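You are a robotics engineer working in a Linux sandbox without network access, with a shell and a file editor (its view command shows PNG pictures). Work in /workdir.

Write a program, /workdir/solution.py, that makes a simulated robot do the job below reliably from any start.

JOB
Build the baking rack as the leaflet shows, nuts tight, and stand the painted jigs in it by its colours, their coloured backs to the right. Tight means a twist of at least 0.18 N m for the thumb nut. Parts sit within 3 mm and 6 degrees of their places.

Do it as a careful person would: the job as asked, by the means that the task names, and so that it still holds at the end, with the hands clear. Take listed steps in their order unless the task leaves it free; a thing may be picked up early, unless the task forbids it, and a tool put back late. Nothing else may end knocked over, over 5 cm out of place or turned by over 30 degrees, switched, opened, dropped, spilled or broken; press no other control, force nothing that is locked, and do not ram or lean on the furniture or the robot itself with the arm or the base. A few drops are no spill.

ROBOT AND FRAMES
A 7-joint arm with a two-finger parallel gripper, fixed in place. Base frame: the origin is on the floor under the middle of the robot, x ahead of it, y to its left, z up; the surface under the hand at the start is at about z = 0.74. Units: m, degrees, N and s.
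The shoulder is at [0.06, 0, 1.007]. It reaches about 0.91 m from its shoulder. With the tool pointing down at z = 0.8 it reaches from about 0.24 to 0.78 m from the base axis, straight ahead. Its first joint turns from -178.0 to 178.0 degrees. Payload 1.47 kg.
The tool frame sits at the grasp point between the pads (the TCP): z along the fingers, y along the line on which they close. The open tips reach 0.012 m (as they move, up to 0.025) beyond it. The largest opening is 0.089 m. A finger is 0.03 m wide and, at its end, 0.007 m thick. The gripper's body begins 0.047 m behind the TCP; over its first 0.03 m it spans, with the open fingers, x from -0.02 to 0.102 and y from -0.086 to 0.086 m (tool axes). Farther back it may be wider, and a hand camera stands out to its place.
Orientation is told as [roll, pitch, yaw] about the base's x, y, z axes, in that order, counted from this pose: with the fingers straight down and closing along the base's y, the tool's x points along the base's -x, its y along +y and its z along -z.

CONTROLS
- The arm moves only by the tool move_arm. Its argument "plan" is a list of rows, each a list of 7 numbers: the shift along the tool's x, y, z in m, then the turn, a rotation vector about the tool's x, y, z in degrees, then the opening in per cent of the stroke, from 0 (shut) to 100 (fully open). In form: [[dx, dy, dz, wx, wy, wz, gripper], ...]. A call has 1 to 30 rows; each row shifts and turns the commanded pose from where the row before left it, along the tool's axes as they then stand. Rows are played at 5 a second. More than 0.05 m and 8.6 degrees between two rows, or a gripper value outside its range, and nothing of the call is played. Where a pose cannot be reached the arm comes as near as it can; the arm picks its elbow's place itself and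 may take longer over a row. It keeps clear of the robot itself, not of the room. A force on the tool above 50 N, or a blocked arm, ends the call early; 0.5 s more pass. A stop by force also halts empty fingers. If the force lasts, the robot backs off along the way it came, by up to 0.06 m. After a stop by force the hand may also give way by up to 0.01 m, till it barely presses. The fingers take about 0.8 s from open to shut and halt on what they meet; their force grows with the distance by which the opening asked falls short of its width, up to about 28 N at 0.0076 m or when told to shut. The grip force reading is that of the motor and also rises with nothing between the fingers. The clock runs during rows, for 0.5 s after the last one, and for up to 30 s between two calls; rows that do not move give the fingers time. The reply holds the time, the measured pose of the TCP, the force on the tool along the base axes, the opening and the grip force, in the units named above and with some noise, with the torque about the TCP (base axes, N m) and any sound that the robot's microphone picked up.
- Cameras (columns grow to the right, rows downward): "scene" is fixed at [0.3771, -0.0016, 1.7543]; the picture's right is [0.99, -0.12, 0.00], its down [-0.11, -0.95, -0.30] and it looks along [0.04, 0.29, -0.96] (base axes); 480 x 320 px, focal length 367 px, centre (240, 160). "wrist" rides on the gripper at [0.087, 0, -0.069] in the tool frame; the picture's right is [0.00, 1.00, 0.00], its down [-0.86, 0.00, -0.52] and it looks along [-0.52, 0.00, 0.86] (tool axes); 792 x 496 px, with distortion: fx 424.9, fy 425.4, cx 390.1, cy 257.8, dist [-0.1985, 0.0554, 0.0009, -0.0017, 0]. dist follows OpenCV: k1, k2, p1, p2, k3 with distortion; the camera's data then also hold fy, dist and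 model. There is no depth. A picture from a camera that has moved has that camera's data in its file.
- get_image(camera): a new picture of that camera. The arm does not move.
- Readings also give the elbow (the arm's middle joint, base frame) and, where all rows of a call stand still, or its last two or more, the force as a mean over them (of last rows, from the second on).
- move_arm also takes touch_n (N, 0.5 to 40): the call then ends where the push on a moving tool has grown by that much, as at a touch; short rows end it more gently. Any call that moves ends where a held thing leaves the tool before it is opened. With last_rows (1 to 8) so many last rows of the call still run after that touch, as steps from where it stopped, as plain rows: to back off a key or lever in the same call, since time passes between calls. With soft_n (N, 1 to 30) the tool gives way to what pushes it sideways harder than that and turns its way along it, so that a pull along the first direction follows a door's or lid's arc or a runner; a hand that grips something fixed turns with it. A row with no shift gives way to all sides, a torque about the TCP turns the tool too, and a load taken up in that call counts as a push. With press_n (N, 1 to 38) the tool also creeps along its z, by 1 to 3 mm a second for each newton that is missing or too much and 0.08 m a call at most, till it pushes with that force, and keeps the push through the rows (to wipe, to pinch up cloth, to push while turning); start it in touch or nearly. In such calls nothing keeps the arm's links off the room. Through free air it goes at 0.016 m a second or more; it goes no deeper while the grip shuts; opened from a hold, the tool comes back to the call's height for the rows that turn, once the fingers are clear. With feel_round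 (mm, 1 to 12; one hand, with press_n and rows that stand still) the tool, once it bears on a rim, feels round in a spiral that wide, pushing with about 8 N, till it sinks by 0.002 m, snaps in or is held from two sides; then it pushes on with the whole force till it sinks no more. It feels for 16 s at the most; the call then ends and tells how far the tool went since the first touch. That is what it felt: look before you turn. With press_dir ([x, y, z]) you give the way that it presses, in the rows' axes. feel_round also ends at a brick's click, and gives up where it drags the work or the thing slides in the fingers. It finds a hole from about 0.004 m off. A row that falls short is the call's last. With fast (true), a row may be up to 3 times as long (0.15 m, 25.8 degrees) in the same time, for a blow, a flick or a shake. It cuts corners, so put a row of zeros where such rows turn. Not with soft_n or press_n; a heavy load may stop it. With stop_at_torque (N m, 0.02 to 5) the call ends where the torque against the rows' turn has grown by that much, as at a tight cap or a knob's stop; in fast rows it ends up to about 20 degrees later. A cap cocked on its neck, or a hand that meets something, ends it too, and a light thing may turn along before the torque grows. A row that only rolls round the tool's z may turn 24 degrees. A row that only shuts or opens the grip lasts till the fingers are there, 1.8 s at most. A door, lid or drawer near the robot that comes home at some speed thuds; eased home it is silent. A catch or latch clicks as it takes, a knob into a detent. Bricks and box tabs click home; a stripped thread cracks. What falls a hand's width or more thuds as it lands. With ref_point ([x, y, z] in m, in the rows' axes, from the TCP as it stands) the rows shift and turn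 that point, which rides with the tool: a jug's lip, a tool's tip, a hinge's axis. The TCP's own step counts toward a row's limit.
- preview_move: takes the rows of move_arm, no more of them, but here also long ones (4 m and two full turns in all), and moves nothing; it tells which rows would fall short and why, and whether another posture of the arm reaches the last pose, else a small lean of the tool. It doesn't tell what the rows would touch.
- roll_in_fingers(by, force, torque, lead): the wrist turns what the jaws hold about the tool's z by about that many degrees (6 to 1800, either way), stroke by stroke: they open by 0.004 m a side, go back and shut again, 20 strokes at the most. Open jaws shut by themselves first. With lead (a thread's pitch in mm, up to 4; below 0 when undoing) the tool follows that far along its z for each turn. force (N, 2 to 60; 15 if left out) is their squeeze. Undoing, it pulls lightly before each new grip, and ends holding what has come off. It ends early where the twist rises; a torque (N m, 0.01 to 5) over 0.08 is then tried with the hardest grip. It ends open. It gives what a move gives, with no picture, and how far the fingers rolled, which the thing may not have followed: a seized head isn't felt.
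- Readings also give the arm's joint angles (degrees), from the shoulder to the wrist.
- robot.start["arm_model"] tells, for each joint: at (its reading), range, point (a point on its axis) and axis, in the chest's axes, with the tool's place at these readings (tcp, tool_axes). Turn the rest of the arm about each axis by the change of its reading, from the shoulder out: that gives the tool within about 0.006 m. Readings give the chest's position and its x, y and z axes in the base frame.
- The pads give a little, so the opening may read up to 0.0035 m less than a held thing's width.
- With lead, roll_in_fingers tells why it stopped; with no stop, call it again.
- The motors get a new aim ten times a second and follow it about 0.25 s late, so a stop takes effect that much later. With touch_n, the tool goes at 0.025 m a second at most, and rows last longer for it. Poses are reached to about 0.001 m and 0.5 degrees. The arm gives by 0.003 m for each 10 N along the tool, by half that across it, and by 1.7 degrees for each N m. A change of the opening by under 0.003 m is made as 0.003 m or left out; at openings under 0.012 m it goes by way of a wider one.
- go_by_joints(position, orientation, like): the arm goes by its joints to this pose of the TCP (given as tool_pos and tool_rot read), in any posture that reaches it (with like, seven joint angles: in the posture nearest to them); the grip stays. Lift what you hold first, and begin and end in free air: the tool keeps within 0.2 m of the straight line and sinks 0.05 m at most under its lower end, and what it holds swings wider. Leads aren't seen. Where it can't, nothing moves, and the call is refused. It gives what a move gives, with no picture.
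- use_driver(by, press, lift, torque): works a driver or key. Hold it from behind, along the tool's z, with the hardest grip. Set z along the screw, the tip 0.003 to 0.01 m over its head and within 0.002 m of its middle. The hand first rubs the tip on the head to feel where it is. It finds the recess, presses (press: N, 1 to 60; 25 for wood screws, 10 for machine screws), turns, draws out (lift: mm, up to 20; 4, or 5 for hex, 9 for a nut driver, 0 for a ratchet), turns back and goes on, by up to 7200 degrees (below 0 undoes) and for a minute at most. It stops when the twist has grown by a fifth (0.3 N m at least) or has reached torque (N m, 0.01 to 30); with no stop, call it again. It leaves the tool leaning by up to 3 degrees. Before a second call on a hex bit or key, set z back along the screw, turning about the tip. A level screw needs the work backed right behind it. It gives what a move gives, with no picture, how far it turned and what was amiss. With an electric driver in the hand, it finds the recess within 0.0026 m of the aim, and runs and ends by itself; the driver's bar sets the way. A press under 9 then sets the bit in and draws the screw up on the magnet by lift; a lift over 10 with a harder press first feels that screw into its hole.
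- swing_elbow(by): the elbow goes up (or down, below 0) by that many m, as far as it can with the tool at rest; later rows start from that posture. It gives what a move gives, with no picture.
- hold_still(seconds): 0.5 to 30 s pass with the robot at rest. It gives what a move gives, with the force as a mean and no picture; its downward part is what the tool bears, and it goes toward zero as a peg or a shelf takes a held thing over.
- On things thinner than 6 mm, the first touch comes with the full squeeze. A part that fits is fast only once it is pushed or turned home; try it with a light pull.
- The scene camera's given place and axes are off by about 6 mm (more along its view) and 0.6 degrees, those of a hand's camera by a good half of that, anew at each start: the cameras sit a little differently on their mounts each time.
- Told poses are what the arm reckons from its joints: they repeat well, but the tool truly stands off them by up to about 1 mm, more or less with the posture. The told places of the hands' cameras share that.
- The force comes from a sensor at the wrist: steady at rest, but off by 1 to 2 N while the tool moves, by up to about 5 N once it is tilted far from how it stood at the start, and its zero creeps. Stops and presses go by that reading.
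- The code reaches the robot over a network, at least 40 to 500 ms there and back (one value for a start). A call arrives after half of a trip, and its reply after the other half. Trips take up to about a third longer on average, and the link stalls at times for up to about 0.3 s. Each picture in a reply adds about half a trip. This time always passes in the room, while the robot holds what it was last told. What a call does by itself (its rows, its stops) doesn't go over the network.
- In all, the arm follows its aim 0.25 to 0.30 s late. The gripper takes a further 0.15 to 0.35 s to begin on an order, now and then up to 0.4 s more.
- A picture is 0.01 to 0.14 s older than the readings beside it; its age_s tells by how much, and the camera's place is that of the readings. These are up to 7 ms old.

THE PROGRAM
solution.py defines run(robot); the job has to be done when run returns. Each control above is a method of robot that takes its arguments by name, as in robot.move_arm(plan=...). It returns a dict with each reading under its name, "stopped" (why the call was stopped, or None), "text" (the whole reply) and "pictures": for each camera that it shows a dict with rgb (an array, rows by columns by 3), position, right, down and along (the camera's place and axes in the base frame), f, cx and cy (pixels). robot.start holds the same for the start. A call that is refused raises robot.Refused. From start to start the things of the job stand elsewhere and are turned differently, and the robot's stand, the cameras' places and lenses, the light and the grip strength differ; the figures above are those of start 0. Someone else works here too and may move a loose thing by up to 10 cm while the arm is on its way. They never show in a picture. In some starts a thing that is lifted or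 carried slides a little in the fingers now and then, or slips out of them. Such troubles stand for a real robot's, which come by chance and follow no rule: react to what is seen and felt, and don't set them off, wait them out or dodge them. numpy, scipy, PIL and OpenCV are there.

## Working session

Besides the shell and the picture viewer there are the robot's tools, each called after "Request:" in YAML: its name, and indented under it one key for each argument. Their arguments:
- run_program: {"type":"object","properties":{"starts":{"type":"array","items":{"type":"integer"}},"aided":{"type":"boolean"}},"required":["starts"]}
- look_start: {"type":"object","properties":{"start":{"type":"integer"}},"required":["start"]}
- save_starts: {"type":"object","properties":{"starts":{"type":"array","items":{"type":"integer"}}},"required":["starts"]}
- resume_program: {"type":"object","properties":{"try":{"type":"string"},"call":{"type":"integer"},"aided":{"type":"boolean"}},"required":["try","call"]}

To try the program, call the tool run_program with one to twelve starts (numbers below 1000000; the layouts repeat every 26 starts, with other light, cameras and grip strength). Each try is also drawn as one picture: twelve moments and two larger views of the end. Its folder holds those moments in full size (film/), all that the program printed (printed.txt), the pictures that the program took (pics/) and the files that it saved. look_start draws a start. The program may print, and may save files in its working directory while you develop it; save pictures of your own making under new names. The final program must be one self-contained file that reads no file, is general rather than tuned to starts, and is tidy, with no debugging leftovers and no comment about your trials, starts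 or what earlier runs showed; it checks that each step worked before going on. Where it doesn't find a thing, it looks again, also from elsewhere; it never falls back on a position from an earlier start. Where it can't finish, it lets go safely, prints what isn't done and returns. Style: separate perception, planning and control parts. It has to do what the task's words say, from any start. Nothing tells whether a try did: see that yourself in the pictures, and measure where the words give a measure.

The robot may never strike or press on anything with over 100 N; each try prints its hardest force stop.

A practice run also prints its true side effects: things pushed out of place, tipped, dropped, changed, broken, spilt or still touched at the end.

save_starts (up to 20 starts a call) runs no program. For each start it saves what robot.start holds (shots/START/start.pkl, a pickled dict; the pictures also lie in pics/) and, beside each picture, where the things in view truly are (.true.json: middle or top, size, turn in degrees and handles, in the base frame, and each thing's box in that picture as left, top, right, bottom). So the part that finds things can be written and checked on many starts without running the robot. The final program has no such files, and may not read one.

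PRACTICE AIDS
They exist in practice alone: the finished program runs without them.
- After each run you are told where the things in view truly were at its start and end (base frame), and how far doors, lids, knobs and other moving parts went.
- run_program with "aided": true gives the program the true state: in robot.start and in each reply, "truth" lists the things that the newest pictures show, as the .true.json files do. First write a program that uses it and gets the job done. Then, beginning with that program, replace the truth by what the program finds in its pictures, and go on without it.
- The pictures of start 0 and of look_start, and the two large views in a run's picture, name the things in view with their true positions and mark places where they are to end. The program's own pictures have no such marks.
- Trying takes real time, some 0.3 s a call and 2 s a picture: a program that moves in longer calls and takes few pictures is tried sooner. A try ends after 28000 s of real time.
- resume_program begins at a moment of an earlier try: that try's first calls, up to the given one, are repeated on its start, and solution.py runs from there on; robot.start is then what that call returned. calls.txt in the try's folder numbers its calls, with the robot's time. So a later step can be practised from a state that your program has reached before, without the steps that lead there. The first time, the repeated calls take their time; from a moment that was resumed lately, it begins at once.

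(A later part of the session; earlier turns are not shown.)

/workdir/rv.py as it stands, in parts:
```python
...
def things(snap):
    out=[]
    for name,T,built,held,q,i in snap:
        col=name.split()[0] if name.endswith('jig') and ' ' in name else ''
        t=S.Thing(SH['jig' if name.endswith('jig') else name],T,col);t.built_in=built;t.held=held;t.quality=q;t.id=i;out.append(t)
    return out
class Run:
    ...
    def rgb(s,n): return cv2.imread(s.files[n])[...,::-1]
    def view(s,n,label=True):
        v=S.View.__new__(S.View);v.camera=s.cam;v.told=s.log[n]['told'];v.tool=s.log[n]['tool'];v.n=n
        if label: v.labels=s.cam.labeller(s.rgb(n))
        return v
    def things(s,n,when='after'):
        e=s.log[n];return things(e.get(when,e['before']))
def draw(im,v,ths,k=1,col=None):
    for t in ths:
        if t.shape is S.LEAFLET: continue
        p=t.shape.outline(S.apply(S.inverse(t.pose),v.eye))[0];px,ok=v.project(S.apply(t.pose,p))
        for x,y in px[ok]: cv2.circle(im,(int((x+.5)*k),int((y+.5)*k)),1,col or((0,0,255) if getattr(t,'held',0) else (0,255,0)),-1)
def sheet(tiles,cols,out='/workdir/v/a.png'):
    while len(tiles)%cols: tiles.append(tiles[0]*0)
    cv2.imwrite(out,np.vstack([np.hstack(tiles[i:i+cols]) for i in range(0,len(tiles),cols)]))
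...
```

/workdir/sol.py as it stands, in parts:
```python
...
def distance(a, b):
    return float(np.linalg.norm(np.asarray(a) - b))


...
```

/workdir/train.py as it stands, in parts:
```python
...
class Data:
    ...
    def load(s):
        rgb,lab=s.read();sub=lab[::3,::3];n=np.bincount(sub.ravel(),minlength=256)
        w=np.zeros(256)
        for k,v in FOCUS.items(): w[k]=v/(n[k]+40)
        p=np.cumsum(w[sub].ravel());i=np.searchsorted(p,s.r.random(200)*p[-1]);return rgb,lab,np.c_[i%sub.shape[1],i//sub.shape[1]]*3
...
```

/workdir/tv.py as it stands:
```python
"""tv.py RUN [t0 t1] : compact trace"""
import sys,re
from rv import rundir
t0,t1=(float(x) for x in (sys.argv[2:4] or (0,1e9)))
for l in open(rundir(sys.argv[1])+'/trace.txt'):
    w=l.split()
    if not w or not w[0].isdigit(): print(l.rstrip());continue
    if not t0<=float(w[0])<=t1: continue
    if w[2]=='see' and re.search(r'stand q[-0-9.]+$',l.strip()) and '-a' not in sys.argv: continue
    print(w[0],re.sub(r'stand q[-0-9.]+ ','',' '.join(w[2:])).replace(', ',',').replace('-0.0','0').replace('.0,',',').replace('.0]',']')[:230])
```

View /workdir/v/a.png

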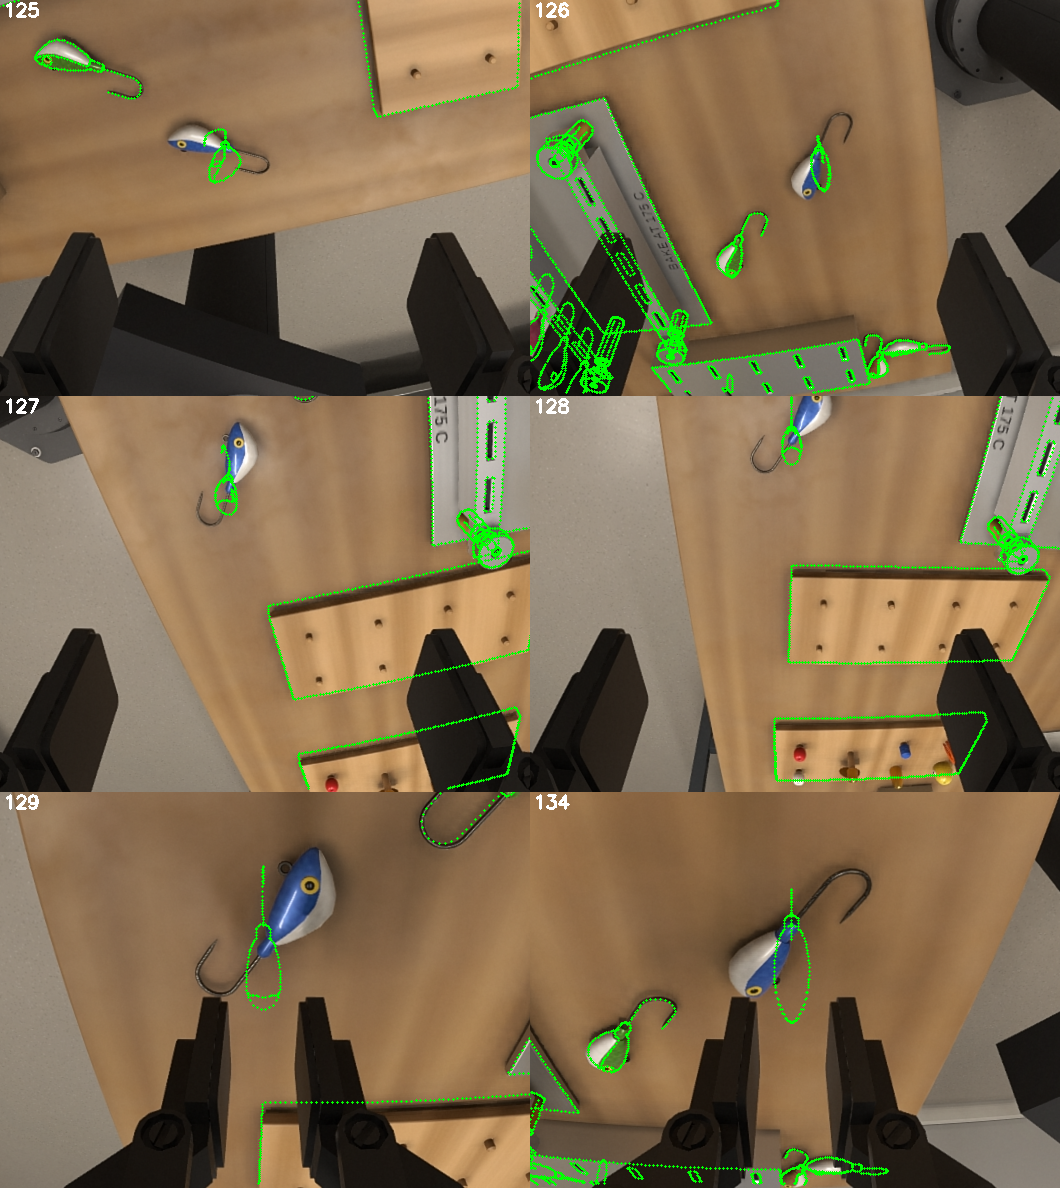

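```bash
cd /workdir && python tv.py 18_27 1361 1510 | grep -E "hold|true" | head -12; python tv.py 18_27 2165 2290 | grep -E "hold|true"; python - <<'E'
import rv,cv2,numpy as np,sol as S
R=rv.Run('18_27');T=[]
for n in (113,114,115,116,117,226,227,228):
    v=R.view(n,False);im=R.rgb(n)[...,::-1].copy();th=R.things(n);h=[t for t in th if t.held] or [min(th,key=lambda t:S.distance(t.centre,v.tool[:3,3]))]
    k=1.35;x0,y0,x1,y1=250,100,545,440;big=cv2.resize(im,None,fx=k,fy=k,interpolation=cv2.INTER_CUBIC);rv.draw(big,v,h,k);big=big[int(y0*k):int(y1*k),int(x0*k):int(x1*k)].copy();cv2.putText(big,str(n),(3,16),0,.6,(255,255,255),2);T.append(big)
rv.sheet(T,4)
E
```

```text
1380 hold 115 [0,0,0] [0,0,0] q0.09
1380 true [-1.2,0.3,0.3] [-1.2,0.3,0.3] 90 89
1392 hold 116 [0,0,0] [0,0,0] q0.19
1392 true [-0.8,-1.2,-0.9] [-0.8,-1.2,-0.9] 4 4
1416 hold 117 [0,0,0] [0,0,0] q0.06
1416 true [-1.8,-2,-0.9] [-1.8,-2,-0.9] 6 4
1422 hold 118 [0,0,0] [0,0,0] q08
1422 true [-0.4,-0.1,0.1] [-0.4,-0.1,0.1] 6 4
1447 hold 119 [0,0,0] [0,0,0] q-0.25
1447 true [-0.3,-1.2,-0.3] [-0.3,-1.2,-0.3] 8 4
1453 hold 120 [0,0,0] [0,0,0] q-0.10
1453 true [-0.9,-0.3,0.4] [-0.9,-0.3,0.4] 8 4
2186 hold 226 [0,0,0] [0,0,0] q0.18
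2186 true [-2.6,0,-0.5] [-2.6,0,-0.5] 90 90
2198 hold 227 [0,0,0] [0,0,0] q0.27
2198 true [-1.8,0,0.7] [-1.8,0,0.7] 3 4
2224 hold 228 [0,0,0] [0,0,0] q0.10
2224 true [-1.3,0.4,1.1] [-1.3,0.4,1.1] 5 4
2230 hold 229 [0,0,0] [0,0,0] q0.05
2230 true [-1.8,0.3,0.7] [-1.8,0.3,0.7] 5 4
2256 hold 230 [0,0,0] [0,0,0] q-0.11
2256 true [-1.6,-0.1,0.3] [-1.6,-0.1,0.3] 6 4
2262 hold 231 [0,0,0] [0,0,0] q0.04
2262 true [-1.9,-0.2,1] [-1.9,-0.2,1] 6 4
```

View /workdir/v/a.png

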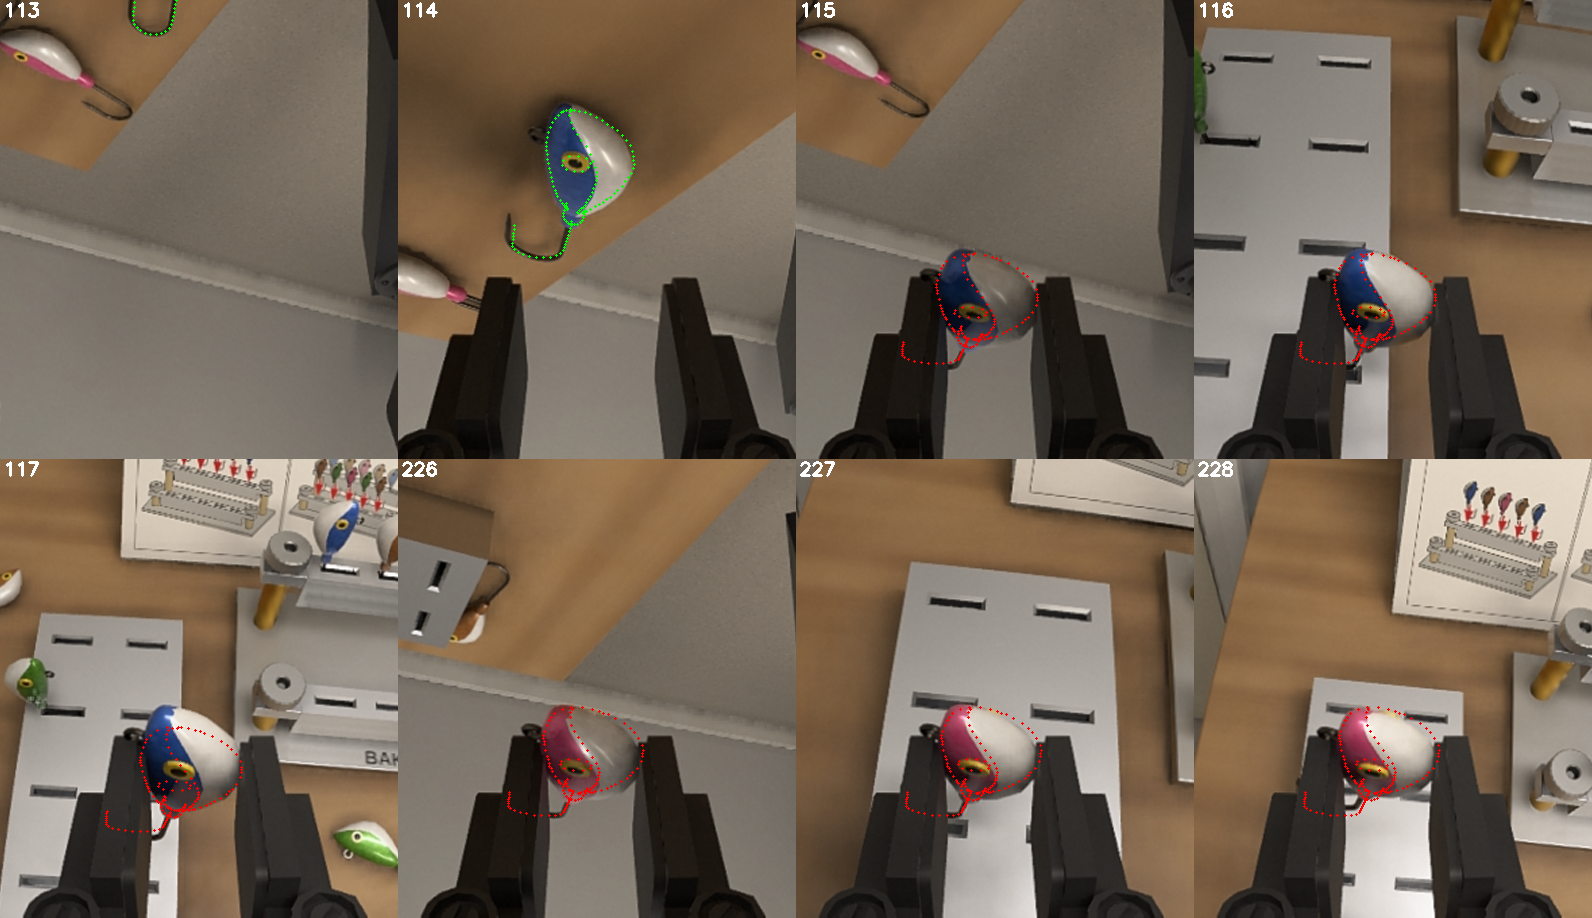

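```bash
cd /workdir && python - <<'E'
import pickle,numpy as np
A=pickle.load(open('fit2.pkl','rb'));r=[]
for i in A:
    for k,T,s in A[i]:
        if k in('blue','bronze','pink','green') and abs(T[2,2])<.3 and T[2,3]<.748: r.append((np.degrees(np.arcsin(T[2,0])),np.degrees(np.arcsin(T[2,2])),T[2,3]*1e3-740,s,np.sign(T[2,1])))
r=np.array(r);print(len(r));h,e=np.histogram(r[:,0],np.arange(-30,50,3));print(dict(zip(e.tolist(),h.tolist())))
for a in range(-18,40,6):
    m=(r[:,0]>a)&(r[:,0]<=a+6)
    if m.any(): print(a,m.sum(),np.median(r[m],0).round(2),r[m].std(0).round(1))
E
sed -n 69,89p eng.py; sed -n 105,156p eng.py; cat jigfit.py
```

```text
139
{-30: 0, -27: 0, -24: 0, -21: 1, -18: 0, -15: 0, -12: 3, -9: 1, -6: 13, -3: 94, 0: 22, 3: 0, 6: 3, 9: 1, 12: 0, 15: 0, 18: 0, 21: 0, 24: 0, 27: 0, 30: 0, 33: 0, 36: 0, 39: 1, 42: 0, 45: 0}
-12 4 [-9.57  5.23  3.2   0.81  1.  ] [0.9 0.2 0.6 0.  0.9]
-6 107 [-1.52  0.54  5.51  0.73  1.  ] [1.1 0.8 0.5 0.1 0.4]
0 22 [0.64 0.35 5.53 0.69 1.  ] [0.7 1.8 0.7 0.1 0.9]
6 4 [8.53 5.   5.88 0.65 1.  ] [1.4 2.7 0.5 0.  0.9]
36 1 [39.11  5.73  7.11  0.42  1.  ] [0. 0. 0. 0. 0.]
    m=Mesh();T=rot(X,60);r=[rect(p[0],p[1]/2,0,(0,p[1]/2+6)),rect(0,0,0,(0,p[1]/2+6))]
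    return m.loft([x@T.T for x in r],[LEAFLET],-1)
JZ=np.array([0.5,5,10,16,22,27,31,35,38.3])
JP=np.r_[[-.9,1.8,3.55,5,6.2,7.05,7,6.6,5.2],[-7.5,-10.3,-12.6,-14.7,-15.4,-14.2,-11.5,-6.8,-1.3],[3,4.3,5.4,5.9,6.1,6,5.4,4.2,2.2],[-4.2,-4.6,-5.3,-5.8,-5.9,-5.1,-3.5,-.8,2.4],[40,3.25,-4.2,2.75,2.9,-8.2,4,-29.5,8.4,-14,8.5,26.7,2.1,0,28.9,3.4,5.9]]
def jig(p=JP):
    back,belly,th,cb=p[:36].reshape(4,9);zn,xn,nx,r0,r1,ze,hx,hz,hr,hp,ex,ez,er,yx,yz,yr,yy=p[36:]
    n=20;rings=[];a0=np.arange(n)*2*np.pi/n-np.pi/2
    def ring(c,a,t,z,b=np.pi/2):
        an=np.r_[np.linspace(-b,b,n//2+1)[:-1],np.linspace(b,2*np.pi-b,n//2+1)[:-1]];return np.c_[c+a*np.cos(an),t*np.sin(an),np.full(n,z)]
    for r,z in((0,ze),(r1-.8,ze),(r1,ze+1.5),(r0,ze+6),(r0,0)): rings.append(ring(nx,r,r,z))
    for z,bk,bl,t,c in zip(JZ,back,belly,th,cb):
        mid,a=(bk+bl)/2,(bk-bl)/2;rings.append(ring(mid,a,t,z,np.arccos(np.clip((c-mid)/a,-.9,.9))))
    rings.append(ring(xn,0,0,zn))
    lab=np.full((len(rings)-1,n),BACK);lab[5:,n//2:]=BELLY
    m=Mesh().loft(rings,lab)
    for sg in(1,-1):
        R=rot(X,-90*sg);m.loft([circle(r,yy,12)@R.T+[yx,0,yz] for r in(yr,0)],[EYE],BACK)
    a=np.radians(np.linspace(180,360,10))
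    m.wires.append(np.vstack([np.linspace([nx,0,ze],[hx-hr,0,hz],8)[:-1],np.c_[hx+hr*np.cos(a),0*a,hz+hr*np.sin(a)],np.linspace([hx+hr,0,hz],[hx+hr,0,hp],6)[1:]]))
    a=np.radians(np.linspace(-110,110,6));m.wires.append(np.c_[ex+er*np.cos(a),0*a,ez+er*np.sin(a)])
    return m
def edges(cam,m,T,rng,skip=(),nohand=True):
    eye=apply(inverse(T),cam.p);i,li,lo,D=m.contour(eye);k=~np.isin(li,skip)|((lo>=0)&~np.isin(lo,skip));i=i[k]
    P=apply(T,np.vstack([m.P[i],m.WP]));Tn=np.vstack([m.T[i],m.WT])@T[:3,:3].T;idx=np.r_[i,len(m.P)+np.arange(len(m.WP))]
    uv=cam.project(P);t=unit(cam.project(P+Tn*1e-4)-uv);n=np.c_[-t[:,1],t[:,0]];f=cam.f
    ok=(uv[:,0]>5)&(uv[:,0]<786)&(uv[:,1]>5)&(uv[:,1]<490)&((P-cam.p)@cam.R[:,2]>.03)
    if nohand: ok[ok]=~cam.hand[uv[ok,1].astype(int),uv[ok,0].astype(int)]
    if ok.sum()<5: return None
    idx,uv,n,t=idx[ok],uv[ok],n[ok],t[ok];s=np.arange(-rng-2,rng+2.01,.5);pr=0
    for o in(-1,0,1):
        q=(uv[:,None]+n[:,None]*s[:,None]+t[:,None]*o).astype('f4');pr=pr+cv2.remap(f,q[...,0],q[...,1],cv2.INTER_LINEAR,borderMode=cv2.BORDER_REPLICATE)/3
    g=np.linalg.norm(pr[:,5:-3]-pr[:,3:-5],axis=2);l=pr.mean(2);w=idx>=len(m.P)
    g[w]=np.maximum(0,np.minimum(l[w,:-8],l[w,8:])-l[w,4:-4])*1.5
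    s=s[4:-4];gs=np.minimum(g,.25+.2*g)*np.exp(-.5*(s/(rng*.8))**2);pk=np.zeros_like(g,bool);pk[:,1:-1]=(g[:,1:-1]>=g[:,2:])&(g[:,1:-1]>g[:,:-2])
    j=np.clip((gs*pk).argmax(1),1,len(s)-2);a=np.arange(len(j));y0,y1,y2=g[a,j-1],g[a,j],g[a,j+1]
    off=s[j]+.5*np.clip(.5*(y0-y2)/np.minimum(y0-2*y1+y2,-1e-6),-.5,.5)
    return idx,uv+n*off[:,None],n,np.clip((y1-.03)/.1,0,1)*pk[a,j],off
def allP(m): return np.vstack([m.P,m.WP])
def fit(cams,m,T,ranges=(8,6,4,3,2,2),prior=(5e-3,5e-3,5e-3,.2,.2,.2),skip=(),T0=None):
    T0=T if T0 is None else T0;PP=allP(m);sc=0
    for rng in ranges:
        H=np.zeros((6,6));g=np.zeros(6);good=tot=0
        for c in cams:
            e=edges(c,m,T,rng,skip)
            if e is None: continue
            idx,tg,n,w,off=e;P=apply(T,PP[idx]);uv=c.project(P)
            G=np.stack([((c.project(P+d*1e-4)-uv)*n).sum(1)*1e4 for d in np.eye(3)],1);J=np.c_[G,np.cross(P-T[:3,3],G)]
            good+=(w*(abs(off)<1)).sum();tot+=len(w);w=w/(1+(off/(rng/3))**2)**2*.1
            H+=J.T@(J*w[:,None]);g+=J.T@(w*off)
        pw=1/np.array(prior)**2;d0=np.r_[T[:3,3]-T0[:3,3],rotvec(T[:3,:3]@T0[:3,:3].T)]
        d=np.linalg.solve(H+np.diag(pw),g-pw*d0);T=pose(cv2.Rodrigues(d[3:])[0]@T[:3,:3],T[:3,3]+d[:3]);sc=good/max(tot,1)
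    return T,sc
def fitshape(mk,p,inst,step,sig=1.,ranges=(5,4,3,2,2,2),prior=(5e-3,5e-3,5e-3,.2,.2,.2),skip=(),nohand=True):
    """inst: list of [cams,T]"""
    p=np.array(p,float);p0=p.copy();k=len(p);I0=[T for _,T in inst]
    for rng in ranges:
        m=mk(p).done(step);PP=allP(m);dP=np.stack([(allP(mk(p+.01*e).done(step,m.cnt))-PP)/.01 for e in np.eye(k)],2)
        N=k+6*len(inst);H=np.zeros((N,N));g=np.zeros(N);res=[]
        for a,(cams,T) in enumerate(inst):
            ix=np.r_[np.arange(k),k+6*a+np.arange(6)]
            for c in cams:
                e=edges(c,m,T,rng,skip,nohand)
                if e is None: continue
                idx,tg,n,w,off=e;P=apply(T,PP[idx]);uv=c.project(P);res+=list(off[w>.5])
                G=np.stack([((c.project(P+d*1e-4)-uv)*n).sum(1)*1e4 for d in np.eye(3)],1)
                J=np.c_[np.einsum('ni,nik->nk',G@T[:3,:3],dP[idx]),G,np.cross(P-T[:3,3],G)];w=w/(1+(off/(rng/3))**2)**2*.1
                H[np.ix_(ix,ix)]+=J.T@(J*w[:,None]);g[ix]+=J.T@(w*off)
        pw=np.r_[np.ones(k)/np.array(sig)**2,np.tile(1/np.array(prior)**2,len(inst))]
        d0=np.concatenate([p-p0]+[np.r_[T[:3,3]-T0[:3,3],rotvec(T[:3,:3]@T0[:3,:3].T)] for (_,T),T0 in zip(inst,I0)])
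        d=np.linalg.solve(H+np.diag(pw),g-pw*d0);p+=d[:k]
        for a,x in enumerate(inst):
            e=d[k+6*a:k+6*a+6];T=x[1];x[1]=pose(cv2.Rodrigues(e[3:])[0]@T[:3,:3],T[:3,3]+e[:3])
    print('median |res|',np.median(np.abs(res)).round(2),'p',p.round(2).tolist());return p
from eng import *
import ds,mont,sys
def cands(t):
    out=[]
    yaw,tilt=t['yaw'],t['tilt']
    if tilt<12: return [rot(Z,yaw)@rot(Y,-tilt)]
    if tilt>=89: return [rot(Z,yaw)@rot(X,s*90) for s in(1,-1)]
    for el in range(-80,81,10):
        c=np.cos(np.radians(tilt))/np.cos(np.radians(el))
        if abs(c)>1: continue
        for s in(1,-1): out.append(rot(Z,yaw)@rot(Y,el)@rot(X,s*np.degrees(np.arccos(c))))
    return out
def seed(i,t,m):
    cs=sees(cams(i),np.array(t['centre']))[:6];best=None
    for R in cands(t):
        T,sc=fit(cs,m,pose(R,t['centre']),ranges=(4,3,2),prior=(1e-3,1e-3,1e-3,.05,.05,.05))
        if best is None or sc>best[1]: best=(T,sc)
    return best
if __name__=='__main__':
    m=jig().done(1.5);I=[];ims=[]
    for i in(100,4,18,21,5):
        for t in ds.truth(i%100):
            if 'jig' in t['name'] and t['tilt'] in(7,90):
                T,sc=seed(i,t,m);cs=sees(cams(i),T[:3,3]);I.append([[c for c in cs if distance(c.p,T[:3,3])<.3][:6],T])
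    I=[x for x in I if len(x[0])>=2];print(len(I))
    p=fitshape(jig,JP,I,1.5,sig=.5,prior=(5e-4,5e-4,5e-4,.03,.03,.03),ranges=(4,4,3,3,2,2,2,2))
    pickle.dump(p,open('jp.pkl','wb'));m=jig(p).done(1.5)
    L=sorted([(distance(c.p,T[:3,3]),k,j) for k,(cs,T) in enumerate(I) for j,c in enumerate(cs)])[:20]
    mont.mont([crop(I[k][0][j],m,I[k][1],300) for _,k,j in L],5,'v/a.png')
```

```bash
cd /workdir; tail -5 train3.log; ls; wc -l src/*; free -m
```

```text
NET
__pycache__
ba.pkl
ba.py
base.py
build.py
data
dbg1.py
dev.py
ds.py
ed.py
eng.py
exlib.py
exp1.py
exp2.py
exp3.py
exp4.py
fit1.pkl
fit2.pkl
fitall.py
fitrest.py
fitrest2.py
jigfit.py
jp.pkl
jp2.pkl
jp3.pkl
lab2.py
labels.py
lv.py
mem.log
mont.py
net0.pkl
net1.pkl
net1a.pkl
net2.pkl
net2w.pkl
off1.log
offplan.py
offsee.py
oracle.py
pics
plan_view.py
rest.pkl
runs
rv.py
shape1.py
shots
sol.py
solution.py
src
start0
t.py
t2.py
t3.py
t4.py
tab.py
tab2.py
train.py
train0.log
train1.log
train2.log
train3.log
tv.py
v
vis.py
    21 src/00_head.py
    90 src/10_geometry.py
   294 src/20_shapes.py
    75 src/30_labeller.py
   235 src/35_views.py
   201 src/40_search.py
   234 src/45_scene.py
   262 src/50_reach.py
   290 src/55_grasps.py
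   277 src/57_moves.py
    81 src/60_arm.py
   118 src/65_looking.py
   248 src/70_worker.py
   102 src/80_job.py
  2528 total
               total        used        free      shared  buff/cache   available
Mem:            3984         561        2603          13        1058        3423
Swap:              0           0           0
```

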